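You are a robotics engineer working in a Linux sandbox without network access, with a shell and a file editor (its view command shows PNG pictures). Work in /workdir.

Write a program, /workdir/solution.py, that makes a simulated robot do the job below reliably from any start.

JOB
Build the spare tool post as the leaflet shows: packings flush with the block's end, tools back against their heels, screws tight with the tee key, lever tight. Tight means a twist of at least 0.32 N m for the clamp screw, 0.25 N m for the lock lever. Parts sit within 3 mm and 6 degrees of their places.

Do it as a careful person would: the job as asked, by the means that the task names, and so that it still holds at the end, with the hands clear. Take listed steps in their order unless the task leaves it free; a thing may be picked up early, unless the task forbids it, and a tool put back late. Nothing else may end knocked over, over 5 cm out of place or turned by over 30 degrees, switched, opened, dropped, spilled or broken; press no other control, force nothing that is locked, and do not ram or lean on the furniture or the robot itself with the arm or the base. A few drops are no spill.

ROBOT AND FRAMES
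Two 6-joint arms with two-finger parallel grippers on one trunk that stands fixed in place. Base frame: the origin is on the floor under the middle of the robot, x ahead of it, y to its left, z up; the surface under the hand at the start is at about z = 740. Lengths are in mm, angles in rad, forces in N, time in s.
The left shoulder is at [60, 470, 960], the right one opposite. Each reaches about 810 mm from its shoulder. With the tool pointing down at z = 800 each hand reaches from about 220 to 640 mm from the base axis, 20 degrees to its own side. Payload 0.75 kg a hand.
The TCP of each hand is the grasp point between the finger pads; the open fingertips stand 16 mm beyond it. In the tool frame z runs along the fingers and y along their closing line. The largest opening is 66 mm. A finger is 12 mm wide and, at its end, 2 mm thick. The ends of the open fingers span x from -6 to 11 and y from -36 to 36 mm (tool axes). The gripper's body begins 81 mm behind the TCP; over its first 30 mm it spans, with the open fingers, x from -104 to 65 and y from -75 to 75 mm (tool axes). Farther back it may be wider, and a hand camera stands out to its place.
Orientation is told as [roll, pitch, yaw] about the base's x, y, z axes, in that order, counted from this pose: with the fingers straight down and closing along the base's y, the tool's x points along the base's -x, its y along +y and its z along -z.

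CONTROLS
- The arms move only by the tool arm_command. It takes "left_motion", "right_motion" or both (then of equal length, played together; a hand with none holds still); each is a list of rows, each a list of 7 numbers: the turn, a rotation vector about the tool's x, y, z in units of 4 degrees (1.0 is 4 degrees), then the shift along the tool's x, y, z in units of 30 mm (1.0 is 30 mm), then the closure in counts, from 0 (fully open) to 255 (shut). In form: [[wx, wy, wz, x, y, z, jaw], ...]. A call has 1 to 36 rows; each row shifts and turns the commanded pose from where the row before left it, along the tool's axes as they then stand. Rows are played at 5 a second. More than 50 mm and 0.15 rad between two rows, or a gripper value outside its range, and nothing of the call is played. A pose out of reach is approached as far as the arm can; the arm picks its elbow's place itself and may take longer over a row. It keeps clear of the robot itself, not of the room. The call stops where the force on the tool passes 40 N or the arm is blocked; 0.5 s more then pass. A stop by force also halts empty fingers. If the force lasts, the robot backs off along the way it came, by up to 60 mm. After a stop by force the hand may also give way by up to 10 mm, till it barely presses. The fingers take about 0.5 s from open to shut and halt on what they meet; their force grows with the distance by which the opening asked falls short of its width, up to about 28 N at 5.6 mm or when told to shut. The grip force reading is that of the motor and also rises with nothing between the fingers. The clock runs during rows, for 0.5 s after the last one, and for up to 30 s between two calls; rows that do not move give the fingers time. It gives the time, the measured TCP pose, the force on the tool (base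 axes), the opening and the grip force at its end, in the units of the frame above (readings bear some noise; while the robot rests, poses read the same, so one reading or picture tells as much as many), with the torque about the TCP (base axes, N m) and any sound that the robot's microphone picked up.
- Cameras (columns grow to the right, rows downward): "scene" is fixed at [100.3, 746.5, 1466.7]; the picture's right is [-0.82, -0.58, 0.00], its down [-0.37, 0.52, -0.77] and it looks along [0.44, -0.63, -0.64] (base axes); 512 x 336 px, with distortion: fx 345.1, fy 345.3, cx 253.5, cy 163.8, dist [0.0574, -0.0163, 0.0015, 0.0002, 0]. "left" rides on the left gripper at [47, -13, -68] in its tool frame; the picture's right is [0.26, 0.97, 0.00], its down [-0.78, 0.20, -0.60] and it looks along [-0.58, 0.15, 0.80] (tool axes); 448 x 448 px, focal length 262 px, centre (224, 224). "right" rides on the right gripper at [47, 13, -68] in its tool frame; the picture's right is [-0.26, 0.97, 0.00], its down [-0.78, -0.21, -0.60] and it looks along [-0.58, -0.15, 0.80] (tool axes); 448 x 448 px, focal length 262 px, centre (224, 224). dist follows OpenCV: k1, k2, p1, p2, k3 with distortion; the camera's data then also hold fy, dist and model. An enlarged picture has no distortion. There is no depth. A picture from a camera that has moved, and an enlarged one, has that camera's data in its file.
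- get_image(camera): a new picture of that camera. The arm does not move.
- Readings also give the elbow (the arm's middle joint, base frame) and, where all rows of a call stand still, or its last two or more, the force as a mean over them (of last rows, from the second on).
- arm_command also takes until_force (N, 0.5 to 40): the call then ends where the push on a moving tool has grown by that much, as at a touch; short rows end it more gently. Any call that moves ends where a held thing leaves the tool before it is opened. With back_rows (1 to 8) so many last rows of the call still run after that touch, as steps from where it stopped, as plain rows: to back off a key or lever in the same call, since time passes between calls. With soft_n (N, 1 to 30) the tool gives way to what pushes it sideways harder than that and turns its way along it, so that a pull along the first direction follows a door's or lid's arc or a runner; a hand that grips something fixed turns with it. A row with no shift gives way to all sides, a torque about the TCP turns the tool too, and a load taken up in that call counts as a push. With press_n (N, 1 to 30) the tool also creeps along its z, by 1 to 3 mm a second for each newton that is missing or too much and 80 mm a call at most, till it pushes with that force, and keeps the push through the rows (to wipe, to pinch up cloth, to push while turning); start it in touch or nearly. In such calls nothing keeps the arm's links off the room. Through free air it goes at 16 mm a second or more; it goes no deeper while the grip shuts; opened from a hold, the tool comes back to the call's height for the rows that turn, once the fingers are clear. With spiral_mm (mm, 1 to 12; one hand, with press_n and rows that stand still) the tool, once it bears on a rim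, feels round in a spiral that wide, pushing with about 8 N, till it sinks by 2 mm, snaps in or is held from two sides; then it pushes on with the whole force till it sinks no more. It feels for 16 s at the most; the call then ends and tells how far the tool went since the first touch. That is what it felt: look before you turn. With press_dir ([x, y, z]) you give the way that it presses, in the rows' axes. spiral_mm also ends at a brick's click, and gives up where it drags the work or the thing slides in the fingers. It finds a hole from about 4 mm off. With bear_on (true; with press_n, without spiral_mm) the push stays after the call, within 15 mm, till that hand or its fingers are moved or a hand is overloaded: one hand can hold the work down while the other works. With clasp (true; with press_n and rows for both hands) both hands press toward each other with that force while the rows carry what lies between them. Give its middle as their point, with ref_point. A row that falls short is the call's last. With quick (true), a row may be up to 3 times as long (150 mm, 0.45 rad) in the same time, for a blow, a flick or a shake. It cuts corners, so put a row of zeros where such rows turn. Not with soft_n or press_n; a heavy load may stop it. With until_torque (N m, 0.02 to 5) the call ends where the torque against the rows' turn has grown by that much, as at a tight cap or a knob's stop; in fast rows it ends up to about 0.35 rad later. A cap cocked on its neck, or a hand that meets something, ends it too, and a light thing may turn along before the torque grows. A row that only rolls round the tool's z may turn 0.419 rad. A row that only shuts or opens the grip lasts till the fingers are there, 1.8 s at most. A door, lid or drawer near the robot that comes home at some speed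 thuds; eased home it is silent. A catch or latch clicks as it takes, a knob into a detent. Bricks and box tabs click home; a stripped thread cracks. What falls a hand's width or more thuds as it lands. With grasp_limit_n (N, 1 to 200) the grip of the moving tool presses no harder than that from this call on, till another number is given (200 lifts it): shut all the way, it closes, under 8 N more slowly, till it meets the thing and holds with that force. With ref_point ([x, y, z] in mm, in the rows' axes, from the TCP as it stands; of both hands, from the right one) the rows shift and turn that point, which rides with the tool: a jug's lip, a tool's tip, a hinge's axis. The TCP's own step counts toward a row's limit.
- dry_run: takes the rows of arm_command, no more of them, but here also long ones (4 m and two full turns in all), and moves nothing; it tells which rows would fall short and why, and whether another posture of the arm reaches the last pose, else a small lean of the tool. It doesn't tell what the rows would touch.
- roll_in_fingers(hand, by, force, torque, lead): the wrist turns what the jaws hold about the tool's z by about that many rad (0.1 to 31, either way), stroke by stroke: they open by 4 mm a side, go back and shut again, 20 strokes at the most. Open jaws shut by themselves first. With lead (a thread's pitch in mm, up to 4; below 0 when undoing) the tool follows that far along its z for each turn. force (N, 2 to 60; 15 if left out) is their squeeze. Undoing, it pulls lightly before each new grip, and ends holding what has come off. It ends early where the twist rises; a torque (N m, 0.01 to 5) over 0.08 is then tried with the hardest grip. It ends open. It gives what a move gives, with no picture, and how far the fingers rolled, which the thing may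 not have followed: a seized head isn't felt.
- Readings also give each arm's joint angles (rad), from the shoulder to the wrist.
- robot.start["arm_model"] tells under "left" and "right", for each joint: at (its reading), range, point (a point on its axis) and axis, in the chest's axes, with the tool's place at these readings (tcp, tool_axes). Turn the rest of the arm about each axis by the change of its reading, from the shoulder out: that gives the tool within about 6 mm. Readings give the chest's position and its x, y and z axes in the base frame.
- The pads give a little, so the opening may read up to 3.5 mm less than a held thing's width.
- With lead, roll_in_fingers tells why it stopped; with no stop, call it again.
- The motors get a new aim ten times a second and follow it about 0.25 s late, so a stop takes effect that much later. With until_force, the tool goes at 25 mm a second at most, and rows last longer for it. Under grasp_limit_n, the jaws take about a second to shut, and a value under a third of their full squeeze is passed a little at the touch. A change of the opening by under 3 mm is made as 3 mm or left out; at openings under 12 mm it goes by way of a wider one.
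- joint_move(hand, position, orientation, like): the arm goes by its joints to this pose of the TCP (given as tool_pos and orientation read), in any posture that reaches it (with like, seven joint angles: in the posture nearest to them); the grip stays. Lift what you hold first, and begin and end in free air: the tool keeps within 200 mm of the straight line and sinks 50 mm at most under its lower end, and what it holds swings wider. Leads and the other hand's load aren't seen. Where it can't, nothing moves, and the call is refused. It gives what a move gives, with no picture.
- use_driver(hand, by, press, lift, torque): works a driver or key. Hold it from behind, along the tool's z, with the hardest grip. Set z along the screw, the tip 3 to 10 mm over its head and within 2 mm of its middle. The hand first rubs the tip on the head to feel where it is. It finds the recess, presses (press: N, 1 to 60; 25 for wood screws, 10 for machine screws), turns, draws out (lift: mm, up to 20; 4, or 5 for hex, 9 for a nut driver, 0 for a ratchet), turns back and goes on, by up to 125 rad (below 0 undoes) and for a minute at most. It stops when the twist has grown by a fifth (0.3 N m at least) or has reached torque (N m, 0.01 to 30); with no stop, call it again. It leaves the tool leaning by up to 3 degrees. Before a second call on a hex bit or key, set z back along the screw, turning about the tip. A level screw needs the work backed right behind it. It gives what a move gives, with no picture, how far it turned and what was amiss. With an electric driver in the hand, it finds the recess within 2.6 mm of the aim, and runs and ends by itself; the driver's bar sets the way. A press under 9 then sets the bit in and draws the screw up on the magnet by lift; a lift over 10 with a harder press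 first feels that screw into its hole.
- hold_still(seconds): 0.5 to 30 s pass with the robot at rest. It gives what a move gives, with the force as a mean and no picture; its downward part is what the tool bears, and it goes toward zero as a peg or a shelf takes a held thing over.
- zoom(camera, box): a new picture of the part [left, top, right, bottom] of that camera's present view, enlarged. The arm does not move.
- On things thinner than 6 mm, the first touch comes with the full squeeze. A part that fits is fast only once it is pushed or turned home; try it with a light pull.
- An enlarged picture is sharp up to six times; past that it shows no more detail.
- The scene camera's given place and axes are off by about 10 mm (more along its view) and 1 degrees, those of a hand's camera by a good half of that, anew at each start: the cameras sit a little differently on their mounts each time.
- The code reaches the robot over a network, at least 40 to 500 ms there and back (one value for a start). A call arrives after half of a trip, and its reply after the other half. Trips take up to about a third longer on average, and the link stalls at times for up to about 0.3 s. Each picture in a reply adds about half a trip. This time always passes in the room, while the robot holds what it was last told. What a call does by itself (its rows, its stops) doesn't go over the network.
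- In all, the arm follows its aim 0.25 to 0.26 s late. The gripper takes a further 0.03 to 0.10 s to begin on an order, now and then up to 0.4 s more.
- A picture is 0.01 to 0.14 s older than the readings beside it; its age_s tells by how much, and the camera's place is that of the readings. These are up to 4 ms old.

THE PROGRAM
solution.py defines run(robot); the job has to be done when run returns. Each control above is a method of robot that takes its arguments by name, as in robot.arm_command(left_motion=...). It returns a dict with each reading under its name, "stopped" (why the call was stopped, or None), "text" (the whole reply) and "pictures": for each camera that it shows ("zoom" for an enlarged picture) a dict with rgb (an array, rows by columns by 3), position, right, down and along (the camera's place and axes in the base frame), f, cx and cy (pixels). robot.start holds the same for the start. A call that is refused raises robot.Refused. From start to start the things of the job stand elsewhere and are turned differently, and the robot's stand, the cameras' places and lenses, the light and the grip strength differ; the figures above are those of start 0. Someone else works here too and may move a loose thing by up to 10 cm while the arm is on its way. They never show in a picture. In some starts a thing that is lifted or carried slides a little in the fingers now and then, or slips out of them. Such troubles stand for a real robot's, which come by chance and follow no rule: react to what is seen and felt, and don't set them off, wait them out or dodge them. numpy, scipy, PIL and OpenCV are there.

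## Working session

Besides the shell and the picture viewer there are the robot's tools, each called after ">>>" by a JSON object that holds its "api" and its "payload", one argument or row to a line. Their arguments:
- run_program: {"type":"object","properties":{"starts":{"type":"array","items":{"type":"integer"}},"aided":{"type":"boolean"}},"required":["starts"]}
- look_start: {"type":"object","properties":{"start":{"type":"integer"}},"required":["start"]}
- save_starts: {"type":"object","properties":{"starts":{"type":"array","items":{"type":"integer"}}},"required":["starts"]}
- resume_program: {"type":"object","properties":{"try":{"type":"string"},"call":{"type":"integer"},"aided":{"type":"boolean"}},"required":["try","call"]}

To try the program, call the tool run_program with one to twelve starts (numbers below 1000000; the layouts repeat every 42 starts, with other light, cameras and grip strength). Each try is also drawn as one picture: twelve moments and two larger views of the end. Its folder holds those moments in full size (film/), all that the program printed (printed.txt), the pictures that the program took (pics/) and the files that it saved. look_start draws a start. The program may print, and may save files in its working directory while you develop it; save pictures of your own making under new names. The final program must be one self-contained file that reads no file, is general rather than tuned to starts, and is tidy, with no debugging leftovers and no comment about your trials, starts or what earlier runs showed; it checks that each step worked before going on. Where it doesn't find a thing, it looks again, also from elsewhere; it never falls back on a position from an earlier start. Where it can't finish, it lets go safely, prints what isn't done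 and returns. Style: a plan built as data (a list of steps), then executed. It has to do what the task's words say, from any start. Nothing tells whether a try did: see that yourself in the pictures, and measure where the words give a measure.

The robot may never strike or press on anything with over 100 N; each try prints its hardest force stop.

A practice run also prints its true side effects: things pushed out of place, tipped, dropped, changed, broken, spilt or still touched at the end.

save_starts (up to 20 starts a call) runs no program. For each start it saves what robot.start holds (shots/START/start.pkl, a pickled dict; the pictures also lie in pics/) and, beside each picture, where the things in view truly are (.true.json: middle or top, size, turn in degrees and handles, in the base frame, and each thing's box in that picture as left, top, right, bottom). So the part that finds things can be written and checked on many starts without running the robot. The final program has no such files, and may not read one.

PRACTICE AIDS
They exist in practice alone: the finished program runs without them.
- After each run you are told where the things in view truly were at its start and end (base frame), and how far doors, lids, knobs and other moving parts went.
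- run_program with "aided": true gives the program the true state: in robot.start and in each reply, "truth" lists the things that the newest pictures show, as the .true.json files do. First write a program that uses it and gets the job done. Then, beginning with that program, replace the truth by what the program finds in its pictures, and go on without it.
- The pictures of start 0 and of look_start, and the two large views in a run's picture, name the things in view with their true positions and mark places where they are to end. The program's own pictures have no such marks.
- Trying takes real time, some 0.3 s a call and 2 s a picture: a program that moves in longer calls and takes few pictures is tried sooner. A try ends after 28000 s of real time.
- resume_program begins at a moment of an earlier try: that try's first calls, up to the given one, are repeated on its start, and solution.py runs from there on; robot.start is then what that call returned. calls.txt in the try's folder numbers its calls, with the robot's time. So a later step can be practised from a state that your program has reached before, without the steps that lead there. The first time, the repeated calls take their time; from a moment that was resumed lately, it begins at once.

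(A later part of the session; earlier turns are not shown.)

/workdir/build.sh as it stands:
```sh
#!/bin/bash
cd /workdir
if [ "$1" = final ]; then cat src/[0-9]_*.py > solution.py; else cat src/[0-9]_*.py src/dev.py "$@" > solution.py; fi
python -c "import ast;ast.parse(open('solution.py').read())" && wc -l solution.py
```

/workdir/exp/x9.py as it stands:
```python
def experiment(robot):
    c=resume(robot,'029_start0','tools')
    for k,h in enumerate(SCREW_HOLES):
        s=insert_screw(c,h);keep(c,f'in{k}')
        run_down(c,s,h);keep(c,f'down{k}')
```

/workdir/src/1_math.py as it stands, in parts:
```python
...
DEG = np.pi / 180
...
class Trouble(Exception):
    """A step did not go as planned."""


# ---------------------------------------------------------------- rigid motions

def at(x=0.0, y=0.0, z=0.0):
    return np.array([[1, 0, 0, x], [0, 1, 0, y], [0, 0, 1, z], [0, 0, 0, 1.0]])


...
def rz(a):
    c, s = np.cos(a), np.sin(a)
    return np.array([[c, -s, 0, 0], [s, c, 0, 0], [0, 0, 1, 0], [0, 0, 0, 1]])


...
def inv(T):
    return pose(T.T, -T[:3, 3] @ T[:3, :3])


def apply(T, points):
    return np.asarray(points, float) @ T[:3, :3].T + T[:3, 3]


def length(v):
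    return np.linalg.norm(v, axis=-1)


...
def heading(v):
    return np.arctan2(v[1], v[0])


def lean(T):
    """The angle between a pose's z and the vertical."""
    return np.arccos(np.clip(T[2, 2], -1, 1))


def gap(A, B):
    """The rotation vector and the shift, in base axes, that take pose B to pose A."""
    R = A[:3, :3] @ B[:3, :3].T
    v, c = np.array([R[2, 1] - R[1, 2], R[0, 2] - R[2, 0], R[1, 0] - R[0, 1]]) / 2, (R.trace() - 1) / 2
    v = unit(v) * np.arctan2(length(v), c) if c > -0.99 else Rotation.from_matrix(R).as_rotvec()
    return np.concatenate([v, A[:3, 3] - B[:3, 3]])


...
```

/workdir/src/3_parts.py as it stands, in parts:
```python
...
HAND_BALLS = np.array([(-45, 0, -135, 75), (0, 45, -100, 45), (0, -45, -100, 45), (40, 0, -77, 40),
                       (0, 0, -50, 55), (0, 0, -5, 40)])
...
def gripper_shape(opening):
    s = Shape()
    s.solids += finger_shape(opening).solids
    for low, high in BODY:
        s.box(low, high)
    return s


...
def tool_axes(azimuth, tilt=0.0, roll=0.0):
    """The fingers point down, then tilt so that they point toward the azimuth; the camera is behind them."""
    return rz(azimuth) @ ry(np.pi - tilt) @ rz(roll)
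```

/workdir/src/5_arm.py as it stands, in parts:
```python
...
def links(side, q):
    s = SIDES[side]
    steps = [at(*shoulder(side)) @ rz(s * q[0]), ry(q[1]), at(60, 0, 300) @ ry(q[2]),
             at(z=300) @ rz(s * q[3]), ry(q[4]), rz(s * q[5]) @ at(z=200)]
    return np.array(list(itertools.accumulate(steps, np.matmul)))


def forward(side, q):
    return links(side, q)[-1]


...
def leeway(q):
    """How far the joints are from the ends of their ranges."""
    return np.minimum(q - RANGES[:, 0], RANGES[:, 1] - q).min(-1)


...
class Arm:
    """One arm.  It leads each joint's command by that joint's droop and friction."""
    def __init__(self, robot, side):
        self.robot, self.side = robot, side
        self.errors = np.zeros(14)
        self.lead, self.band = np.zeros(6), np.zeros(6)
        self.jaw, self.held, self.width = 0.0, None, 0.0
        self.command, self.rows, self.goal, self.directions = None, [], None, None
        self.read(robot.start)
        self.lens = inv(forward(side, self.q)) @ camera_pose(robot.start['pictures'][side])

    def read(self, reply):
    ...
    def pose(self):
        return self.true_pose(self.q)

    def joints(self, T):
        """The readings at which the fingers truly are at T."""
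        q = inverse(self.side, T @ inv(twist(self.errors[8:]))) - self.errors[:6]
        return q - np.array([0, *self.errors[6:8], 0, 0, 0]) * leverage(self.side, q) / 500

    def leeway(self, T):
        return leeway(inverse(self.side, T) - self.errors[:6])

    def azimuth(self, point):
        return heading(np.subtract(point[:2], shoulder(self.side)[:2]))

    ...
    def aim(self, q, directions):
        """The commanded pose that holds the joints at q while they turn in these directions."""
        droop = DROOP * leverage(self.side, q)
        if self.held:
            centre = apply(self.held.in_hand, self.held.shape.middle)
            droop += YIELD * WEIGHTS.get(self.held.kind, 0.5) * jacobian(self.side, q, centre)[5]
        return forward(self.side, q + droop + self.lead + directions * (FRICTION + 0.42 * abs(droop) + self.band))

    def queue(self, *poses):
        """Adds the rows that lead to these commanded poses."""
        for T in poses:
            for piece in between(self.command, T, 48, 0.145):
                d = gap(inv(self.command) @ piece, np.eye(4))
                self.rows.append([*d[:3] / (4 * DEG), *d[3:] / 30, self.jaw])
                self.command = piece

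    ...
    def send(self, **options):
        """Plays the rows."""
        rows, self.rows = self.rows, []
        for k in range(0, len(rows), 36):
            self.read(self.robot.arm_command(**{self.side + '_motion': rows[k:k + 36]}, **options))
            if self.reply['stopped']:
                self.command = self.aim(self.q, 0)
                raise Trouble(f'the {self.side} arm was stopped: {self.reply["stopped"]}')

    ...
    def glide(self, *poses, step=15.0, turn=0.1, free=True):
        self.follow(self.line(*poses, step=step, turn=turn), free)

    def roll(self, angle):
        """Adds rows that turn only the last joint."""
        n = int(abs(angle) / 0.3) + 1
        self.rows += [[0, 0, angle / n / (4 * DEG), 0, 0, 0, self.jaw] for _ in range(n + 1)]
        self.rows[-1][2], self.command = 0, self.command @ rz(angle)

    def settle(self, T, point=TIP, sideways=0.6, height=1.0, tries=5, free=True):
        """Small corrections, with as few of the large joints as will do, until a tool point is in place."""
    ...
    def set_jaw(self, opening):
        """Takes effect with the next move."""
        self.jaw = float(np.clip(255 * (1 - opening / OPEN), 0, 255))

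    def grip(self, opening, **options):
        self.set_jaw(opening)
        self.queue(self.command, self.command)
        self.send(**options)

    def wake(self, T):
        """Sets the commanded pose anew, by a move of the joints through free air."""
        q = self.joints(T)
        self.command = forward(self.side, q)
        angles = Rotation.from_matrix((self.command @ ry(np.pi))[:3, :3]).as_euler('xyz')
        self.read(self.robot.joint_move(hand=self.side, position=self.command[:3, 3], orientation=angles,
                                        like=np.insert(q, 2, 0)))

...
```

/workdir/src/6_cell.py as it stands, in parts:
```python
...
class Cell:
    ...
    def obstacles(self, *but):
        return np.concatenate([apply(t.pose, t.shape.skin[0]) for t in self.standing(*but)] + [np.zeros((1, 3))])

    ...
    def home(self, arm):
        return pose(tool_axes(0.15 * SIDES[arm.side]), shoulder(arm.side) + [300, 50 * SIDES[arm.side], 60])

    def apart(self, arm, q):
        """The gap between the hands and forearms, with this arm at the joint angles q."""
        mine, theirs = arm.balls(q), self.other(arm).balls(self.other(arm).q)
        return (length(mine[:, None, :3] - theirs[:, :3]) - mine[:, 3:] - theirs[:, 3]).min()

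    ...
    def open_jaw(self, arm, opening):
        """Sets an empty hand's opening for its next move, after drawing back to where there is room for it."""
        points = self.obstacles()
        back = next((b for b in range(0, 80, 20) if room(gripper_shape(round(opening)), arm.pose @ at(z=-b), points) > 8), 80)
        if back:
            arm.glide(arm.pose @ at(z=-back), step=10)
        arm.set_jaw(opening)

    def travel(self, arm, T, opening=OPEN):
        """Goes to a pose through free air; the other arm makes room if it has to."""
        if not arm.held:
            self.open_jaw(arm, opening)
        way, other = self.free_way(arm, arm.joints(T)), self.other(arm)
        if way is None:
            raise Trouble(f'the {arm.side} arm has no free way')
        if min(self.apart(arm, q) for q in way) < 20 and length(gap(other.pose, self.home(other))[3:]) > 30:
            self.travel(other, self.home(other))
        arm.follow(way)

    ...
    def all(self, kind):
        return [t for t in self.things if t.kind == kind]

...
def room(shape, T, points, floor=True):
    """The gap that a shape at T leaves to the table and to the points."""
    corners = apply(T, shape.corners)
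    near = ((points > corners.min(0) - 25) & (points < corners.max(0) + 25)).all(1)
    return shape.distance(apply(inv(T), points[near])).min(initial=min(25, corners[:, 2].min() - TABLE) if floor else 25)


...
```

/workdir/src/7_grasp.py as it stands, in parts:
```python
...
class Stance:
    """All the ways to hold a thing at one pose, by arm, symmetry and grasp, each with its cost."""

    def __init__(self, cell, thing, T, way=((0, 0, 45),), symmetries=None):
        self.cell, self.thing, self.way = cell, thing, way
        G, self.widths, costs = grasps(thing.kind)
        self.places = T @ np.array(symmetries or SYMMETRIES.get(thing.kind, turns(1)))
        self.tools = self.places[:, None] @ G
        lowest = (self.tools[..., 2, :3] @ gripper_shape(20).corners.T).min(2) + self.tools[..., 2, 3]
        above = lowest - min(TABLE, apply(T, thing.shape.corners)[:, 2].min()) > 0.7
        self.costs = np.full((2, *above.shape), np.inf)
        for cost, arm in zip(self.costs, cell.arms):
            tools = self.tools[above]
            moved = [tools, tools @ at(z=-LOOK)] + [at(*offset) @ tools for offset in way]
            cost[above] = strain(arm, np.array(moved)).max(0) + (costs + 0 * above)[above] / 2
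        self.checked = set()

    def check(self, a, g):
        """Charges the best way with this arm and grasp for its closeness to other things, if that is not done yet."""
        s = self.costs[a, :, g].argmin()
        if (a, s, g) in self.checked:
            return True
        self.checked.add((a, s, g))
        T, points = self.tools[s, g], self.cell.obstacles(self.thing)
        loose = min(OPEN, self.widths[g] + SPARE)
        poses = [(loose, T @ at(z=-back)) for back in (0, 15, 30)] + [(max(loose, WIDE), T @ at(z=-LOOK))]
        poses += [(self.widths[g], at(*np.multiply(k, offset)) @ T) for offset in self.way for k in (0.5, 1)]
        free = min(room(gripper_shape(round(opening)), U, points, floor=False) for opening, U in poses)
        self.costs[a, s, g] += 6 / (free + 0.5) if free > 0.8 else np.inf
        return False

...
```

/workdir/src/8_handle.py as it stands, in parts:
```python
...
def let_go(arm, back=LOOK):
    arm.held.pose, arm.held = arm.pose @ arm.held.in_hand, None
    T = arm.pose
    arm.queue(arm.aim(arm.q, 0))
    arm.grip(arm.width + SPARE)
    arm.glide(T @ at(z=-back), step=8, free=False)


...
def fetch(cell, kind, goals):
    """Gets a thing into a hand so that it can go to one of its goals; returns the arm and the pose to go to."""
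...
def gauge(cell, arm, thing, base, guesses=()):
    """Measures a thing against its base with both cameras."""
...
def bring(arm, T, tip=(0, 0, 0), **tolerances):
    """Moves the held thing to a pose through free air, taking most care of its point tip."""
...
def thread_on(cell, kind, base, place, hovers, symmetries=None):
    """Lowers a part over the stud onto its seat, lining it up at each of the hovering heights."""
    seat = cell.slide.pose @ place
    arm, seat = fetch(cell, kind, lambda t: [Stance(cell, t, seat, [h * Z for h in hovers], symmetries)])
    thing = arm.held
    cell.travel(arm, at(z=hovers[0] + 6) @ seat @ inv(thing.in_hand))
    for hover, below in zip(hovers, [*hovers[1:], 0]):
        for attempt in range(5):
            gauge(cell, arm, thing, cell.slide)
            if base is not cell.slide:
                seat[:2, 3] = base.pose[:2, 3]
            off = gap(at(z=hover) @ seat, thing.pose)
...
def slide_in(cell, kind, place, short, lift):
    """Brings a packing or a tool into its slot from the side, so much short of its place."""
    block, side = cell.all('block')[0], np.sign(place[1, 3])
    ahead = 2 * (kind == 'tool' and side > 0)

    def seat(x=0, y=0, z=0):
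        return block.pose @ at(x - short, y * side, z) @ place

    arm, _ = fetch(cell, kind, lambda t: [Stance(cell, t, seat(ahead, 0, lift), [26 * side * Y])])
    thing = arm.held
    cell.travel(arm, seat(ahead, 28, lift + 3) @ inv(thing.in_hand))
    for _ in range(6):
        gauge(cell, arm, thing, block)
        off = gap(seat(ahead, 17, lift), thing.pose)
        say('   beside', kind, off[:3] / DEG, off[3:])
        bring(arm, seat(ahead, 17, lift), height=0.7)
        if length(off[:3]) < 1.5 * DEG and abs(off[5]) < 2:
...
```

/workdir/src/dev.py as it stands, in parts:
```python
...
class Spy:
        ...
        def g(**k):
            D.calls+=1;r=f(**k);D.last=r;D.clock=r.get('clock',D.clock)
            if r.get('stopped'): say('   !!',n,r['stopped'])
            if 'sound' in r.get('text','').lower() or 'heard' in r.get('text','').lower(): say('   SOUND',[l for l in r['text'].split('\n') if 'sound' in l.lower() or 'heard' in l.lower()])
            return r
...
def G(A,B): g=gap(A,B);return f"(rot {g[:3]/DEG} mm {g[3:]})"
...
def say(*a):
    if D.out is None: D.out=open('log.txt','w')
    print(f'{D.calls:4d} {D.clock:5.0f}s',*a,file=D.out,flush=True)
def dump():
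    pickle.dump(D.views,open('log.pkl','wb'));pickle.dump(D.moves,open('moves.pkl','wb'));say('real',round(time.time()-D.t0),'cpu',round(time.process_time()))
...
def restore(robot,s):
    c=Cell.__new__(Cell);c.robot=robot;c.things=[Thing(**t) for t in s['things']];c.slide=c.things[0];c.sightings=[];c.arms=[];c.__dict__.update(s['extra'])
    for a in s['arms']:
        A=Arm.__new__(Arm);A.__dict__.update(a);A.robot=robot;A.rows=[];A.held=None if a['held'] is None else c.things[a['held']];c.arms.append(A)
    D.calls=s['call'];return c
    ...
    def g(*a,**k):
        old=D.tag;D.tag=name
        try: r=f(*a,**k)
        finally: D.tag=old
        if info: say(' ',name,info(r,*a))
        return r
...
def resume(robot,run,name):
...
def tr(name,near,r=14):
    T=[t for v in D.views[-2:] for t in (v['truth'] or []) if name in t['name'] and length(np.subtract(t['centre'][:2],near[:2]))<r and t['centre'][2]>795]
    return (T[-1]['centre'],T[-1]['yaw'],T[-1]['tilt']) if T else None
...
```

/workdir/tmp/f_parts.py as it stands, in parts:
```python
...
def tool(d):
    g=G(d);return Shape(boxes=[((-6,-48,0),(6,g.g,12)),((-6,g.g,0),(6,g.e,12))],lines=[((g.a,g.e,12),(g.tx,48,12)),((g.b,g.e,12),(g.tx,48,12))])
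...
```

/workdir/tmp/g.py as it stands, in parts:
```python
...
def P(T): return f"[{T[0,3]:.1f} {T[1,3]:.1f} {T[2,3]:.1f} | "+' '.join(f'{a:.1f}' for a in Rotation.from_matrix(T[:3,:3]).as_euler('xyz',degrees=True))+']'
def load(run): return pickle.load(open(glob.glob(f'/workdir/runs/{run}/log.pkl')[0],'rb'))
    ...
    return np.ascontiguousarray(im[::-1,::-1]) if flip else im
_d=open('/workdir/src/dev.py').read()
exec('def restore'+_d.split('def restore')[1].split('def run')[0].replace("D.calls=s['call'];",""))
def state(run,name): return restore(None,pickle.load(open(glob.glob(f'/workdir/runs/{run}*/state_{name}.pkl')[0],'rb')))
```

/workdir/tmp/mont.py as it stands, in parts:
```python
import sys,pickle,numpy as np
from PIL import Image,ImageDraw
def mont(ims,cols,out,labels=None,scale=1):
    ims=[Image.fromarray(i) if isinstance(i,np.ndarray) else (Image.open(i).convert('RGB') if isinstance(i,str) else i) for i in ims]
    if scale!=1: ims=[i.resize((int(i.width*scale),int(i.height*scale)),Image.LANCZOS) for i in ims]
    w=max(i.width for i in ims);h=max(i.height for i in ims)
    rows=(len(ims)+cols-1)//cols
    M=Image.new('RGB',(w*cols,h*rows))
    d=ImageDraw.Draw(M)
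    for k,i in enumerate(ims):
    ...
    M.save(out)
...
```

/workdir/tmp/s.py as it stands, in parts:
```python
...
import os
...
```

```bash
cd /workdir && python - <<'E'
import re
p='src/7_grasp.py';s=open(p).read()
s=s.replace("def __init__(self, cell, thing, T, way=((0, 0, 45),), symmetries=None):","def __init__(self, cell, thing, T, way=(at(z=22), at(z=45)), symmetries=None):")
s=s.replace('''"""All the ways to hold a thing at one pose, by arm, symmetry and grasp, each with its cost."""''','''"""All the ways to hold a thing at one pose and through the motions in way: costs by arm, symmetry and grasp."""''')
s=s.replace("[at(*offset) @ tools for offset in way]","[motion @ tools for motion in way]")
s=s.replace("poses += [(self.widths[g], at(*np.multiply(k, offset)) @ T) for offset in self.way for k in (0.5, 1)]","poses += [(self.widths[g], motion @ T) for motion in self.way]")
open(p,'w').write(s)
p='src/8_handle.py';s=open(p).read()
s=s.replace("[h * Z for h in hovers], symmetries)","[at(z=h) for h in (hovers[-1] / 2, *hovers)], symmetries)")
s=s.replace("[26 * side * Y])","[at(y=13 * side), at(y=26 * side)])")
open(p,'w').write(s)
E
cat > src/9_turn.py <<'E'


# ---------------------------------------------------------------- screws

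PITCH, LEAD_IN, SCREW_TRAVEL = 1.25, 6.6, 15.3
AJAR = 20


def swept(T, angles):
    """The motions that turn clockwise about a pose's z by these angles."""
    return [T @ rz(-angle) @ inv(T) for angle in angles]


def insert_screw(cell, hole):
    """Stands a screw in the plain mouth of its hole, and starts its thread."""
    block = cell.all('block')[0]
    mouth, angles = block.pose @ at(*hole - LEAD_IN * Z), np.arange(1, 5) * 12 * DEG
    arm, T = fetch(cell, 'screw', lambda t: [Stance(cell, t, mouth, [at(z=16), *swept(mouth, angles)])])
    screw, turn = arm.held, pose(inv(block.pose) @ T)

    def over(height):
        return block.pose @ at(*hole + height * Z) @ turn

    cell.travel(arm, over(16) @ inv(screw.in_hand))
    for _ in range(6):
        gauge(cell, arm, screw, block)
        off = gap(over(3), screw.pose)
        say('   over', off[:3] / DEG, off[3:])
        bring(arm, over(3))
        if length(off[3:5]) > 2.5 or length(off[:3]) > 3 * DEG:
            continue
        for height in (-2, -LEAD_IN - 1):
            arm.glide(over(height) @ inv(screw.in_hand), step=2, free=False)
            arm.settle(over(height) @ inv(screw.in_hand), screw.in_hand[:3, 3], 0.8, 1.6, tries=2, free=False)
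        gauge(cell, arm, screw, block)
        say('   in', G(screw.pose, over(0)))
        if apply(inv(over(0)), screw.pose[:3, 3])[2] < 1.8 - LEAD_IN:
            way = [over(-LEAD_IN - 2) @ rz(-angle) @ inv(screw.in_hand) for angle in angles]
            arm.glide(*itertools.takewhile(lambda U: arm.leeway(U) > 0, way), free=False)
            let_go(arm, 20)
            screw.mounted, screw.pose = True, over(-LEAD_IN)
            return screw
        bring(arm, over(5))
    raise Trouble('the screw does not go into its hole')


def stroke_room(cell, screw, T, rolls):
    points = cell.obstacles(screw)
    points = points[length(points - T[:3, 3]) < 190]
    return np.array([room(gripper_shape(AJAR), T @ rz(roll), points, floor=False) for roll in rolls])


def plan_strokes(cell, screw, head, sinking):
    """The arm, the tool pose at the start of the best stroke of the wrist round a head, and that stroke's angle."""
    rolls, options = np.arange(-160, 161, 10) * DEG, []
    for arm in cell.arms:
        for swing in np.arange(-60, 61, 20) * DEG:
            poses = [at(*head) @ tool_axes(arm.azimuth(head) + swing, tilt * DEG) @ at(z=-12.5) for tilt in range(5, 46, 5)]
            for T in [T for T in poses if arm.leeway(T) > 0.05 and arm.joints(T)[2] > 0.85][:4]:
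                rolled = T @ np.array([rz(roll) for roll in rolls])
                fine = (arm.leeway(rolled) > 0.05) & (abs(rolled[:, 2, 1]) < 0.58)
                for U in (T, at(z=-sinking) @ T):
                    fine[fine] = stroke_room(cell, screw, U, rolls[fine]) > 2.8
                turned = np.unwrap(heading(rolled[:, :3, 1].T))
                for first, span in itertools.product(range(len(rolls)), range(2, 15)):
                    if first + span < len(rolls) and fine[first:first + span + 1].all():
                        gain = (turned[first] - turned[first + span]) / (span + 12) * (1 - 0.5 * (np.pi - lean(T)))
                        options.append((gain, arm, rolled[first], rolls[span] - rolls[0]))
    if not options:
        raise Trouble('no hand can turn the screw')
    return max(options, key=lambda option: option[0])[1:]


def twirl(cell, screw, head, sinking, more):
    """Turns a head with strokes of the wrist while it sinks by so much, and on for some more mm of thread."""
    arm, T, span = plan_strokes(cell, screw, head, sinking)
    say('   strokes', arm.side, round(180 - lean(T) / DEG), round(span / DEG), arm.joints(T))
    cell.travel(arm, T @ rz(span / 2) @ at(z=-40), AJAR)
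    arm.glide(T @ rz(span / 2) @ at(z=-8), step=8)
    arm.settle(T @ rz(span / 2), 12.5 * Z, 0.7, 1.0)
    arm.roll(-span / 2)
    arm.send()
    for sunk in np.arange(0, sinking + more, 0.8 * span * PITCH / (2 * np.pi)):
        arm.settle(at(z=-min(sunk, sinking)) @ T, 12.5 * Z, 0.9, 1.0, tries=2)
        try:
            for opening, angle in ((10, span), (AJAR, -span)):
                arm.set_jaw(opening)
                arm.queue(arm.command)
                arm.roll(angle)
            arm.send()
        except Slip:
            arm.grip(AJAR)
            break
    arm.glide(arm.pose @ at(z=-40), free=False)
    return arm


def run_down(cell, screw, hole):
    """Turns a screw with the fingers until it stands on the tool."""
    block, left = cell.all('block')[0], SCREW_TRAVEL - LEAD_IN
    for _ in range(8):
        sinking = np.clip(left, 0, 4.8)
        head = apply(block.pose, hole + (27 - SCREW_TRAVEL + max(left, 0)) * Z)
        last = sinking >= left
        arm = twirl(cell, screw, head, sinking, 1.0 * last)
        gauge(cell, arm, screw, block, [screw.pose @ at(z=-sinking * k) for k in (0.5, 1)])
        left = apply(inv(block.pose), screw.pose[:3, 3])[2] - hole[2] + SCREW_TRAVEL
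        say('   ran', round(left, 2), tr('screw', screw.middle), tr('block', block.middle))
        if last and left < 0.7:
            return
    raise Trouble('the screw does not run down')
E
python - <<'E'
p='/workdir/src/1_math.py';s=open(p).read()
s=s.replace('''    """A step did not go as planned."""
''','''    """A step did not go as planned."""


class Slip(Trouble):
    """The fingers lost what they held."""
''')
open(p,'w').write(s)
p='/workdir/src/5_arm.py';s=open(p).read()
s=s.replace('''                self.command = self.aim(self.q, 0)
                raise Trouble(f'the {self.side} arm was stopped: {self.reply["stopped"]}')''','''                self.command, self.jolted = self.aim(self.q, 0), True
                kind = Slip if 'left the tool' in self.reply['stopped'] else Trouble
                raise kind(f'the {self.side} arm was stopped: {self.reply["stopped"]}')''')
s=s.replace('''        self.command, self.rows, self.goal, self.directions = None, [], None, None
''','''        self.command, self.rows, self.goal, self.directions, self.jolted = None, [], None, None, False
''')
s=s.replace('''        self.command = forward(self.side, q)
        angles''','''        self.command, self.jolted = forward(self.side, q), False
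        angles''')
open(p,'w').write(s)
p='/workdir/src/6_cell.py';s=open(p).read()
s=s.replace('''        if not arm.held:
            self.open_jaw(arm, opening)
        way,''','''        if not arm.held:
            self.open_jaw(arm, opening)
        if arm.jolted:
            arm.wake(at(z=15) @ arm.pose)
        way,''')
open(p,'w').write(s)
p='/workdir/src/dev.py';s=open(p).read()
s=s.replace("A=Arm.__new__(Arm);A.__dict__.update(a)","A=Arm.__new__(Arm);A.jolted=False;A.__dict__.update(a)")
open(p,'w').write(s)
E
./build.sh exp/x9.py
```

```text
1754 solution.py
```

>>> {"api": "resume_program", "payload": {
  "try": "029_start0",
  "call": 421,
  "aided": true
}}

```text
start 0: the program ran to its end; ended at 1050 s after 39 calls; force stops 1, the hardest at 40 N; side effects: none; picture: runs/035_start0/film.png
truly, at the start (base frame, mm): bronze pivot sleeve middle [442.0, 23.0, 764.0], turned 88.0 degrees; seating ring middle [723.0, 318.0, 744.0], turned 32.0 degrees; slotted tool block middle [529.0, 233.0, 761.0], turned 90.0 degrees; heeled packing middle [431.0, 447.0, 748.0], turned -113.0 degrees; green lathe tool middle [679.0, 426.0, 746.0], turned -100.0 degrees; heeled packing middle [402.0, 303.0, 748.0], turned 177.0 degrees; green lathe tool middle [540.0, 388.0, 746.0], turned -107.0 degrees; tall post collar middle [542.0, -382.0, 754.0], turned 34.0 degrees; brass thrust washer middle [659.0, -107.0, 762.0], turned -126.0 degrees; clamp screw middle [412.0, -49.0, 745.0], turned -64.0 degrees; clamp screw middle [546.0, -171.0, 745.0], turned -115.0 degrees; clamp screw middle [367.0, -268.0, 745.0], turned 87.0 degrees; clamp screw middle [370.0, -354.0, 745.0], turned 96.0 degrees; lock lever middle [650.0, -264.0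, 751.0], turned -16.0 degrees; screw block middle [450.0, -280.0, 751.0], turned -90.0 degrees; washer peg middle [659.0, -107.0, 752.0], turned -126.0 degrees
truly, at the end (base frame, mm): bronze pivot sleeve middle [560.0, 30.0, 818.0], turned 119.0 degrees; seating ring middle [560.0, 30.0, 798.0], turned -90.0 degrees; slotted tool block middle [560.0, 30.0, 823.0], turned 91.0 degrees; heeled packing middle [574.0, 9.0, 820.0], turned 92.0 degrees; green lathe tool middle [558.0, 8.0, 823.0], turned 92.0 degrees; heeled packing middle [547.0, 51.0, 820.0], turned -88.0 degrees; green lathe tool middle [564.0, 51.0, 823.0], turned -88.0 degrees; tall post collar middle [542.0, -382.0, 754.0], turned 34.0 degrees; brass thrust washer middle [659.0, -107.0, 762.0], turned -126.0 degrees; clamp screw middle [412.0, -49.0, 745.0], turned -64.0 degrees; clamp screw middle [371.0, 47.0, 745.0], turned 39.0 degrees; clamp screw middle [367.0, -268.0, 745.0], turned 87.0 degrees; clamp screw middle [370.0, -354.0, 745.0], turned 96.0 degrees; lock lever middle [650.0, -264.0, 751.0], turned -16.0 degrees; screw block middle [450.0, -280.0, 751.0], turned -90.0 degrees; washer peg middle [659.0, -107.0, 752.0], turned -126.0 degrees
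```

```bash
cd /workdir && ./L | cut -c1-220
```

```text
/workdir/runs/035_start0
 425 957s inspect screw True [550.1 -181.4 742.5 | 0.2 82.3 126.6] (rot [0.65 0.48 1.47] mm [ 0.38 2.1 -1.36])
 433 978s take screw right moved (rot [0.07 0.04 0.81] mm [0.34 0.54 1.23]) opening 12.2 of 13 tilt 20 score 0.55
 439 993s set_down [369.6 29.6 743.6 | 70.3 -68.9 -71.5]
 444 1006s inspect screw True [370.2 30.3 743.3 | 0.1 81.8 -179.1] (rot [158.5 1.47 -20.94] mm [ 0.53 0.62 -0.33])
 460 1050s !! arm_command stopped in row 1 (left hand): the force on the tool passed its limit at 40 N (the readings are from after the stop); the commanded pose is now the measured one
 460 1050s Traceback (most recent call last):
 File "solution.py", line 1707, in run
 try: experiment(robot)
 File "solution.py", line 1753, in experiment
 s=insert_screw(c,h);keep(c,f'in{k}')
 File "solution.py", line 1566, in insert_screw
 arm, T = fetch(cell, 'screw', lambda t: [Stance(cell, t, mouth, [at(z=16), *swept(mouth, angles)])])
 File "solution.py", line 1345, in fetch
 take(cell, arm, thing, T, g)
 File "solution.py", line 1722, in g
 try: r=f(*a,**k)
 File "solution.py", line 1299, in take
 arm.grip(0)
 File "solution.py", line 863, in grip
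 self.send(**options)
 File "solution.py", line 815, in send
 raise kind(f'the {self.side} arm was stopped: {self.reply["stopped"]}')
<run_path>.Trouble: the left arm was stopped: stopped in row 1 (left hand): the force on the tool passed its limit at 40 N (the readings are from after the stop); the commanded pose is now the measured one

 460 1050s real 56 cpu 6
```

```bash
cd /workdir && cat tmp/mv.py; python tmp/mv.py 035 445 460 | cut -c1-250; S=1 python tmp/s.py 035 445-450; python - <<'E'
exec(open('/workdir/tmp/g.py').read())
L=load('035*')
for l in L[-1:]:
    print(l['call'],P(l['pose']),l['q'],[(f[0],P(f[1]),f[2],P(f[4])) for f in l['fits']])
E
```

```text
exec(open('/workdir/tmp/g.py').read())
M=pickle.load(open(glob.glob(f'/workdir/runs/{sys.argv[1]}*/moves.pkl')[0],'rb'))
a,b=map(int,sys.argv[2:4])
for m in M:
    if a<=m['call']<=b:
        s=m['side'];g=gap(forward(s,m['path'][-1]),forward(s,m['q']))
        print(m['call'],s[0],m['tag'],len(m['path']),'dq',((m['path'][-1]-m['q0'])*1000).round().astype(int),'short',((m['path'][-1]-m['q'])*1000).round().astype(int),'mm',g[3:].round(1),'lead',(m['lead']*1000).round().astype(int),'F',m['W'][3:])
445 l take 25 dq [  314  -118   649 -1019  -592 -1561] short [  41   -4   58  -79  -51 -155] mm [-20.5  -3.7  -9.3] lead [-4 -3  6  5 -1 -1] F [  9.4 -13.   -2.9]
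448 l take 5 dq [  -2   95  -14 -110  -83 -128] short [  23   19   30  -84  -36 -102] mm [-10.5  -2.4 -13. ] lead [-1 -4  9  2 -4 -4] F [-1.8  4.3 -0.2]
449 l take 1 dq [ 27  23  23 -78 -25 -96] short [  23   16   32 -108  -41 -118] mm [ -8.4  -4.3 -10.2] lead [ 2 -1 12 -1 -7 -7] F [-2.8  5.6  2.7]
450 l take 1 dq [  25   18   27 -102  -35 -121] short [  27    4   34 -143  -46 -157] mm [-6.  -9.3 -2.2] lead [  5   2  15  -4 -10 -10] F [-2.3  6.3  6.7]
451 l take 1 dq [  27    0   39 -140  -53 -156] short [  31    0   50 -183  -53 -208] mm [-6.  -7.6 -1.9] lead [  8   3  18  -7 -13 -13] F [0.2 3.5 4.9]
452 l take 1 dq [  33    0   48 -180  -51 -205] short [  31    1   51 -210  -52 -257] mm [-3.1 -7.6 -0.8] lead [ 11   3  21 -10 -16 -16] F [ 0.6 -3.3  4.3]
453 l take 1 dq [  39   13   30 -208  -23 -250] short [  36   -3   63 -258  -43 -303] mm [ 0.  -5.5  2.2] lead [ 14   3  24 -13 -19 -19] F [ 0.1  4.2 14.5]
454 l take 7 dq [  11    1   80 -287  -90 -315] short [   6   11   40 -239  -29 -310] mm [11.4  0.4 -1.4] lead [ 17   3  27 -16 -22 -22] F [-3.4  3.3 16.4]
455 l take 1 dq [  23   28    0 -216   23 -291] short [  11   -8   63 -302  -49 -318] mm [16.3 -2.1  7.3] lead [ 19   5  30 -19 -25 -25] F [-9.  12.6 21.3]
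456 l take 1 dq [  20    0   45 -280  -26 -336] short [  27  -12   87 -351  -60 -354] mm [13.1 -1.3  6.6] lead [ 21   3  30 -22 -28 -28] F [-5.4 10.4 24.4]
457 l take 1 dq [  33   -4   64 -324  -36 -378] short [  29  -13   80 -328  -50 -355] mm [12.5 -1.4  7.7] lead [ 24   3  33 -25 -31 -31] F [-5.1 16.5 22.1]
458 l take 1 dq [  28  -12   78 -319  -47 -366] short [  28  -12   82 -333  -42 -365] mm [13.7  1.1  7.3] lead [ 27   0  36 -28 -34 -34] F [-5.1 15.1 19.9]
459 l take 1 dq [  28  -12   78 -327  -40 -370] short [  24  -14   83 -337  -39 -365] mm [16.2  2.9  8.2] lead [ 30  -2  39 -31 -37 -37] F [-4.5 12.  17.8]
446 [326.8 40.3 801.1 | 160.2 -32.1 28.2] [ 1.22  0.63  1.69 -0.9   0.72 -0.82] [('screw', '[369.0 31.0 744.3 | 50.2 77.1 -127.6]', np.float64(0.573012251292052), '[369.0 30.3 743.3 | 50.3 77.1 -128.1]')]
```

View /workdir/tmp/m.png

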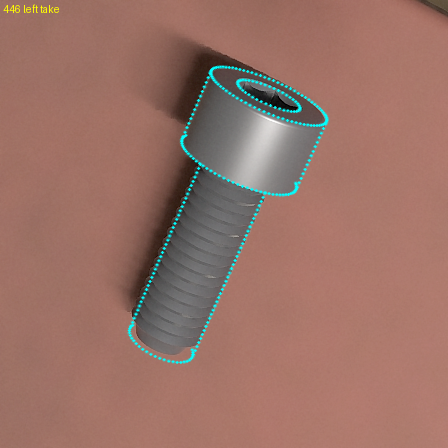

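```bash
cd /workdir && python - <<'E'
exec(open('/workdir/tmp/g.py').read())
M=pickle.load(open(glob.glob('/workdir/runs/035*/moves.pkl')[0],'rb'))
c=state('029','tools')
for m in M:
    a=c.arms[m['side']=='right'];a.q=m['q']
    if 437<m['call']<447 or m['call']==459:
        print(m['call'],m['side'],P(a.pose),m['q'],'apart',c.apart(a,a.q).round(),'goal',c.apart(a,m['path'][-1]).round(),m['path'][-1])
E
ls runs/035_start0/film | tail -3
```

```text
439 right [344.2 10.2 802.3 | 159.9 1.7 178.4] [0.95 0.71 1.42 0.3  0.7  0.84] apart 91.0 goal 91.0 [0.95 0.71 1.42 0.31 0.7  0.84]
440 right [360.0 -420.2 1020.4 | -179.8 0.2 -171.3] [ 0.14 -0.17  1.9   0.05  1.4   0.01] apart 431.0 goal 431.0 [ 0.14 -0.17  1.9   0.06  1.4   0.01]
441 left [359.7 17.9 856.7 | 180.0 0.1 89.4] [ 0.98  0.78  1.05  0.04  1.29 -0.59] apart 253.0 goal 254.0 [ 0.98  0.77  1.05  0.03  1.29 -0.59]
443 left [366.5 29.8 856.5 | -179.9 -0.1 158.2] [0.95 0.75 1.1  0.04 1.26 0.59] apart 298.0 goal 297.0 [0.95 0.75 1.1  0.03 1.26 0.59]
445 left [326.8 40.3 801.1 | 160.2 -32.1 28.2] [ 1.22  0.63  1.69 -0.9   0.72 -0.82] apart 362.0 goal 373.0 [ 1.26  0.63  1.75 -0.98  0.67 -0.97]
459 left [310.0 19.8 751.3 | 159.5 -17.9 51.2] [ 1.22  0.79  1.5  -0.61  0.77 -0.62] apart 339.0 goal 360.0 [ 1.25  0.78  1.58 -0.95  0.73 -0.98]
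09_1050s.png
10_1050s.png
11_1050s.png
```

View /workdir/runs/035_start0/film.png

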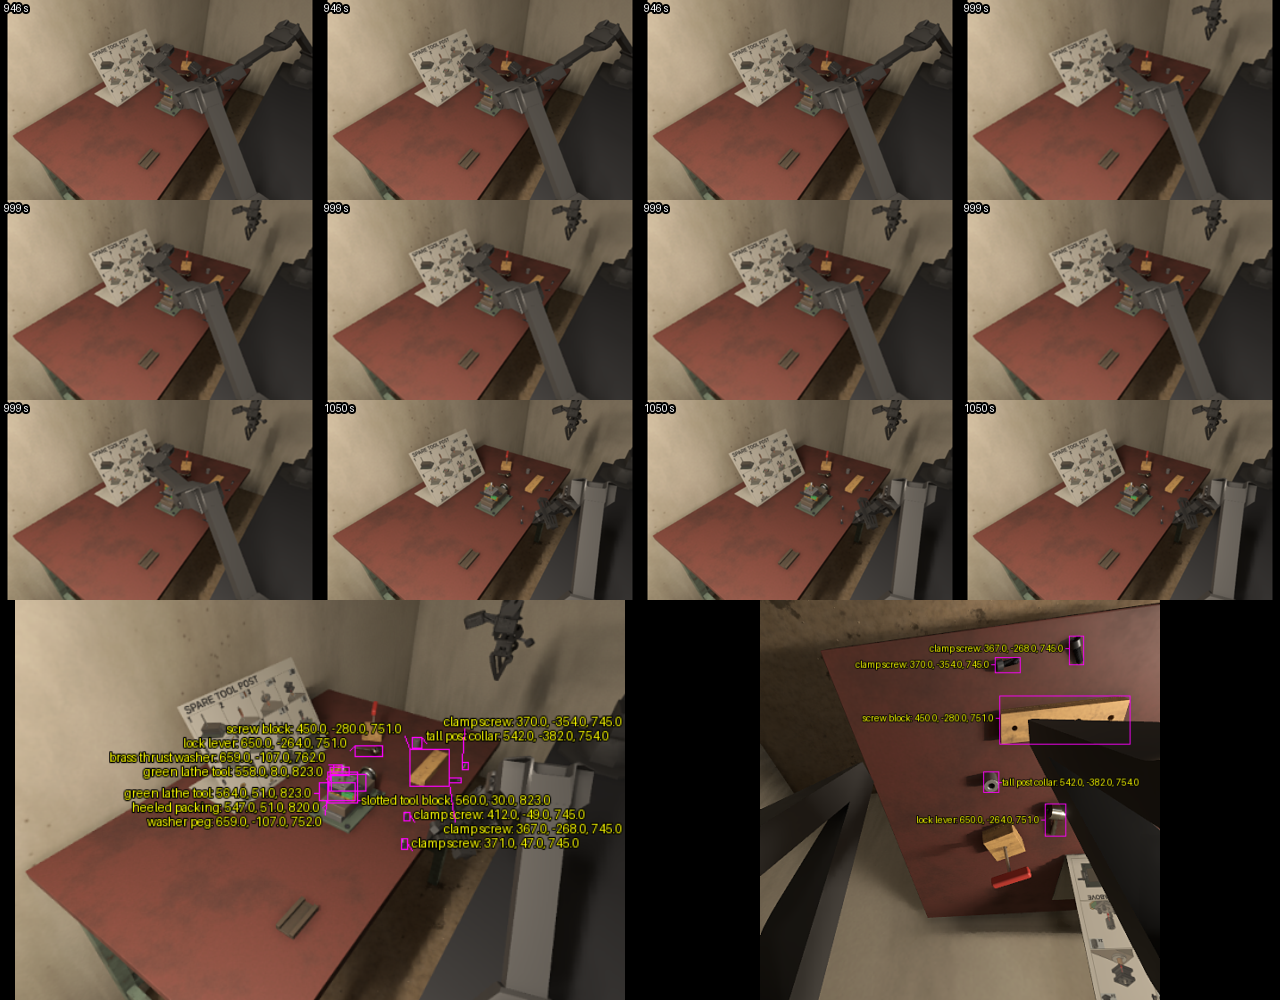

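```bash
cd /workdir && cat > exp/x12.py <<'E'
def experiment(robot):
    c=resume(robot,'029_start0','tools')
    for a in c.arms: c.travel(a,c.home(a))
    arm=c.arms[0]
    def dry(q):
        rows=[];cur=arm.command
        for p in (np.r_[q[0]-.5,q[1:]],q):
            T=forward(arm.side,p);d=gap(inv(cur)@T,np.eye(4));rows.append([*d[:3]/(4*DEG),*d[3:]/30,0]);cur=T
        return robot.dry_run(left_motion=rows)
    r=dry(np.array([1.26,.63,1.75,-.98,.67,-.97]));say({k:v for k,v in r.items() if k not in('pictures','truth')})
    for q0 in (1.0,1.1,1.2,1.3): say(q0,dry(np.array([q0,.63,1.75,-.98,.67,-.97]))['text'][:300])
E
./build.sh exp/x12.py
```

```text
1760 solution.py
```

>>> {"api": "resume_program", "payload": {
  "try": "029_start0",
  "call": 421
}}

```text
start 0: the program ran to its end; ended at 960 s after 7 calls; force stops 0; side effects: none; picture: runs/036_start0/film.png
truly, at the start (base frame, mm): bronze pivot sleeve middle [442.0, 23.0, 764.0], turned 88.0 degrees; seating ring middle [723.0, 318.0, 744.0], turned 32.0 degrees; slotted tool block middle [529.0, 233.0, 761.0], turned 90.0 degrees; heeled packing middle [431.0, 447.0, 748.0], turned -113.0 degrees; green lathe tool middle [679.0, 426.0, 746.0], turned -100.0 degrees; heeled packing middle [402.0, 303.0, 748.0], turned 177.0 degrees; green lathe tool middle [540.0, 388.0, 746.0], turned -107.0 degrees; tall post collar middle [542.0, -382.0, 754.0], turned 34.0 degrees; brass thrust washer middle [659.0, -107.0, 762.0], turned -126.0 degrees; clamp screw middle [412.0, -49.0, 745.0], turned -64.0 degrees; clamp screw middle [546.0, -171.0, 745.0], turned -115.0 degrees; clamp screw middle [367.0, -268.0, 745.0], turned 87.0 degrees; clamp screw middle [370.0, -354.0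, 745.0], turned 96.0 degrees; lock lever middle [650.0, -264.0, 751.0], turned -16.0 degrees; screw block middle [450.0, -280.0, 751.0], turned -90.0 degrees; washer peg middle [659.0, -107.0, 752.0], turned -126.0 degrees
truly, at the end (base frame, mm): bronze pivot sleeve middle [560.0, 30.0, 818.0], turned 119.0 degrees; seating ring middle [560.0, 30.0, 798.0], turned -90.0 degrees; slotted tool block middle [560.0, 30.0, 823.0], turned 91.0 degrees; heeled packing middle [574.0, 9.0, 820.0], turned 92.0 degrees; green lathe tool middle [558.0, 8.0, 823.0], turned 92.0 degrees; heeled packing middle [547.0, 51.0, 820.0], turned -88.0 degrees; green lathe tool middle [564.0, 51.0, 823.0], turned -88.0 degrees; tall post collar middle [542.0, -382.0, 754.0], turned 34.0 degrees; brass thrust washer middle [659.0, -107.0, 762.0], turned -126.0 degrees; clamp screw middle [412.0, -49.0, 745.0], turned -64.0 degrees; clamp screw middle [367.0, -268.0, 745.0], turned 87.0 degrees; clamp screw middle [370.0, -354.0, 745.0], turned 96.0 degrees; lock lever middle [650.0, -264.0, 751.0], turned -16.0 degrees; packing rest middle [450.0, 360.0, 747.0], turned -90.0 degrees; screw block middle [450.0, -280.0, 751.0], turned -90.0 degrees; red tee key middle [690.0, -361.0, 799.0], turned -66.0 degrees
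```

```bash
cd /workdir && ./L | cut -c1-620
```

```text
/workdir/runs/036_start0
 424 958s {'stopped': None, 'text': "left hand would fall short: row 2 (row 2: the arm would meet the robot's body; short by 45.0 mm and 0.087 rad; no clear posture reaches the last pose from here; it does with the tool turned by 
 425 958s 1.0 every row is in reach
 426 958s 1.1 every row is in reach
 427 958s 1.2 left hand would fall short: row 2 (row 2: the arm would meet the robot's body; short by 9.0 mm and 0.017 rad; no clear posture reaches the last pose from here; it does with the tool turned by [-0.175, 0.14, -0.14] ra
 428 958s 1.3 left hand would fall short: row 2 (row 2: the arm would meet the robot's body; short by 67.0 mm and 0.14 rad; no clear posture reaches the last pose from here; it does with the tool turned by [-0.017, 0.262, -0.052] 
 428 958s real 6 cpu 1
```

```bash
cd /workdir && cat > exp/x12.py <<'E'
def experiment(robot):
    c=resume(robot,'029_start0','tools')
    for a in c.arms: c.travel(a,c.home(a))
    rng=np.random.default_rng(0);out=[]
    def dry(arm,q):
        rows=[];cur=arm.command
        for p in (np.r_[0.1,q[1:]],q):
            T=forward(arm.side,p);d=gap(inv(cur)@T,np.eye(4));rows.append([*d[:3]/(4*DEG),*d[3:]/30,0]);cur=T
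        return robot.dry_run(**{arm.side+'_motion':rows})['text']
    while len(out)<90:
        arm=c.arms[len(out)%6==5]
        q=rng.uniform([0,-.5,.7,-2,.25,-2.8],[0,1.1,2.7,2,2,2.8]);T=forward(arm.side,q)
        if not(740<T[2,3]<1050 and T[2,2]<-.3): continue
        lo,hi,why=.3,1.7,''
        for _ in range(7):
            q[0]=(lo+hi)/2
            try: t=dry(arm,q)
            except Exception as e: t='refused '+str(e)
            if 'every row' in t: lo=q[0]
            else: hi,why=q[0],t
        q[0]=(lo+hi)/2;out.append((arm.side,q,why))
    pickle.dump(out,open('body.pkl','wb'))
E
./build.sh exp/x12.py
```

```text
1771 solution.py
```

>>> {"api": "resume_program", "payload": {
  "try": "029_start0",
  "call": 421
}}

```text
start 0: the program ran to its end; ended at 1179 s after 632 calls; force stops 0; side effects: none; picture: runs/037_start0/film.png
truly, at the start (base frame, mm): bronze pivot sleeve middle [442.0, 23.0, 764.0], turned 88.0 degrees; seating ring middle [723.0, 318.0, 744.0], turned 32.0 degrees; slotted tool block middle [529.0, 233.0, 761.0], turned 90.0 degrees; heeled packing middle [431.0, 447.0, 748.0], turned -113.0 degrees; green lathe tool middle [679.0, 426.0, 746.0], turned -100.0 degrees; heeled packing middle [402.0, 303.0, 748.0], turned 177.0 degrees; green lathe tool middle [540.0, 388.0, 746.0], turned -107.0 degrees; tall post collar middle [542.0, -382.0, 754.0], turned 34.0 degrees; brass thrust washer middle [659.0, -107.0, 762.0], turned -126.0 degrees; clamp screw middle [412.0, -49.0, 745.0], turned -64.0 degrees; clamp screw middle [546.0, -171.0, 745.0], turned -115.0 degrees; clamp screw middle [367.0, -268.0, 745.0], turned 87.0 degrees; clamp screw middle [370.0, -354.0, 745.0], turned 96.0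 degrees; lock lever middle [650.0, -264.0, 751.0], turned -16.0 degrees; screw block middle [450.0, -280.0, 751.0], turned -90.0 degrees; washer peg middle [659.0, -107.0, 752.0], turned -126.0 degrees
truly, at the end (base frame, mm): bronze pivot sleeve middle [560.0, 30.0, 818.0], turned 119.0 degrees; seating ring middle [560.0, 30.0, 798.0], turned -90.0 degrees; slotted tool block middle [560.0, 30.0, 823.0], turned 91.0 degrees; heeled packing middle [574.0, 9.0, 820.0], turned 92.0 degrees; green lathe tool middle [558.0, 8.0, 823.0], turned 92.0 degrees; heeled packing middle [547.0, 51.0, 820.0], turned -88.0 degrees; green lathe tool middle [564.0, 51.0, 823.0], turned -88.0 degrees; tall post collar middle [542.0, -382.0, 754.0], turned 34.0 degrees; brass thrust washer middle [659.0, -107.0, 762.0], turned -126.0 degrees; clamp screw middle [412.0, -49.0, 745.0], turned -64.0 degrees; clamp screw middle [367.0, -268.0, 745.0], turned 87.0 degrees; clamp screw middle [370.0, -354.0, 745.0], turned 96.0 degrees; lock lever middle [650.0, -264.0, 751.0], turned -16.0 degrees; packing rest middle [450.0, 360.0, 747.0], turned -90.0 degrees; screw block middle [450.0, -280.0, 751.0], turned -90.0 degrees; red tee key middle [690.0, -361.0, 799.0], turned -66.0 degrees
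```

```bash
cd /workdir && ./L | cut -c1-220; python - <<'E'
exec(open('/workdir/tmp/g.py').read())
B=pickle.load(open('runs/037_start0/body.pkl','rb'))
import re,collections
print(collections.Counter(re.sub(r'[\d.]+','',w)[:90] for s,q,w in B))
R=[]
for s,q,w in B:
    if 'body' in w and 'row 1' not in w:
        L=links(s,q);R.append((L[3,2,3],s[0],q.round(2),L[2,:3,3].round(),L[3,:3,3].round(),L[5,:3,3].round()))
for r in sorted(R,key=lambda r:r[0])[::2]: print(*r[1:])
E
```

```text
/workdir/runs/037_start0
1053 958s real 174 cpu 3
Counter({'': 48, "left hand would fall short: row  (row : the arm would meet the robot's body; short by  mm ": 31, "left hand would fall short: row ,  (row : the arm would meet the robot's body; short by  m": 3, 'left hand would fall short: row ,  (row : joint  at its end ( is at the shoulder); short b': 3, "right hand would fall short: row  (row : the arm would meet the robot's body; short by  mm": 3, "left hand would fall short: row ,  (row : the arm can't take that pose from this posture; ": 1, 'right hand would fall short: row  (row : joint  at its end ( is at the shoulder); short by': 1})
l [ 1.16  0.88  1.77 -0.49  1.5   1.17] [ 168.  224. 1106.] [225.  92. 843.] [252. 265. 746.]
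l [ 1.01  0.73  2.12 -0.63  1.4   2.44] [ 192.  263. 1142.] [236. 192. 854.] [258. 375. 777.]
l [0.46 0.65 2.05 0.63 1.45 0.48] [ 266.  368. 1162.] [380. 312. 890.] [206. 268. 801.]
l [ 1.29  0.46  2.62 -1.71  1.12  1.37] [ 112.  290. 1202.] [116. 274. 902.] [296. 295. 817.]
l [ 1.16  0.75  1.67 -0.31  1.79 -2.31] [ 160.  242. 1139.] [239.  61. 913.] [226. 239. 822.]
l [ 1.19  0.82  1.48 -0.13  1.69  1.01] [ 156.  229. 1122.] [239.  21. 923.] [208. 169. 792.]
l [ 1.1   0.63  1.79 -0.24  1.4  -2.73] [ 161.  269. 1167.] [250.  92. 942.] [238. 221. 790.]
l [ 1.29  0.96  1.08  1.58  0.52 -1.14] [ 138.  200. 1082.] [212. -57. 946.] [ 160. -233.  868.]
l [ 0.79  0.44  2.17  0.08  1.06 -1.19] [ 188.  342. 1206.] [297. 233. 949.] [217. 293. 776.]
l [0.87 0.35 2.34 0.26 0.46 0.79] [ 162.  348. 1221.] [246. 247. 951.] [229. 233. 753.]
l [ 1.38  0.53  1.92 -1.71  0.68  0.42] [  99.  270. 1188.] [136.  83. 955.] [280.  -2. 846.]
r [ 1.02  0.28  2.37 -1.34  0.5  -1.48] [ 134. -351. 1232.] [ 208. -230.  967.] [ 322. -226.  802.]
l [ 1.09  0.22  2.45  0.41  1.63 -1.75] [ 117.  359. 1239.] [179. 240. 971.] [ 31. 354. 900.]
l [ 1.34  0.33  2.19 -0.93  0.63  1.95] [  95.  320. 1224.] [134. 149. 981.] [234. 134. 808.]
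l [1.01 0.36 2.05 0.83 0.61 2.39] [ 146.  334. 1220.] [255. 163. 998.] [211.  73. 825.]
l [ 1.33  0.87  1.06 -0.1   1.27  1.51] [ 123.  210. 1109.] [ 189.  -63. 1005.] [205. -49. 806.]
l [ 1.17  0.75  1.24  0.26  1.38 -1.68] [ 157.  241. 1138.] [ 264.  -11. 1015.] [200.  10. 826.]
```

```bash
cd /workdir && cat > tmp/body.py <<'E'
exec(open('/workdir/tmp/g.py').read())
B=pickle.load(open('runs/037_start0/body.pkl','rb'))
def balls(s,q):
    L=links(s,q)
    fore=np.c_[np.linspace(L[2,:3,3],L[3,:3,3],6),np.full(6,50)]
    return np.concatenate([fore,np.c_[apply(L[-1],HAND_BALLS[:,:3]),HAND_BALLS[:,3]]])
hit=np.array([balls(s,q) for s,q,w in B if 'body' in w and 'row 1' not in w and 'row 1,' not in w])
free=np.array([balls(s,np.r_[q0,q[1:]]) for s,q,w in B if not w for q0 in np.arange(.5,1.7,.1)])
def dist(b,p):
    # body: elliptic/rounded box up to ztop, plus a column
    x,y,z=b[...,0],abs(b[...,1]),b[...,2]
    d=np.stack([x-p[0],y-p[1],z-p[2]],-1)
    d1=length(np.maximum(d,0))+np.minimum(d.max(-1),0)-p[3]
    return (d1-b[...,3]).min(-1)
best=None
for x0 in ([150,250,850,10],[100,200,900,60],[170,300,800,5],[50,100,850,120]):
    r=least_squares(lambda p:np.r_[dist(hit,p),np.minimum(dist(free,p),0)*.5],x0,loss='soft_l1',f_scale=8)
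    print(r.x,r.cost)
    if best is None or r.cost<best.cost: best=r
print(dist(hit,best.x).round());print(np.sort(dist(free,best.x))[:20].round())
for b in hit[abs(dist(hit,best.x))>20]: print(b[[0,5,-1]].round()[:,:3].tolist())
E
python tmp/body.py
```

```text
[118.94 335.05 785.63  55.49] 2118.517881709659
[118.35 625.11 785.53  55.98] 2118.6452719627146
[119.09 338.36 785.66  55.37] 2118.565858329677
[118.99 734.91 785.64  55.44] 2118.6195174003656
[  7. -29.   4.   7.  -3.  -6.   4.  24.   5. -17.   1.  -3.  -2.  10.  -1.  -5.   6. -11. -17.  -6.  10.  -5.   3.  11. -15.   2.  13.  -3.  -1. 124.   8. -21.  -2.  12.]
[-9. -8. -8. -6. -2. -2. -2. -2. -2.  1.  2.  7.  7.  7.  7.  7.  7.  9. 12. 12.]
[[112.0, 290.0, 1202.0], [116.0, 274.0, 902.0], [292.0, 295.0, 819.0]]
[[127.0, 290.0, 1198.0], [198.0, 101.0, 977.0], [248.0, 204.0, 819.0]]
[[49.0, 554.0, 1254.0], [82.0, 295.0, 1107.0], [195.0, 408.0, 995.0]]
[[205.0, 262.0, 1130.0], [270.0, 169.0, 852.0], [193.0, 21.0, 751.0]]
```

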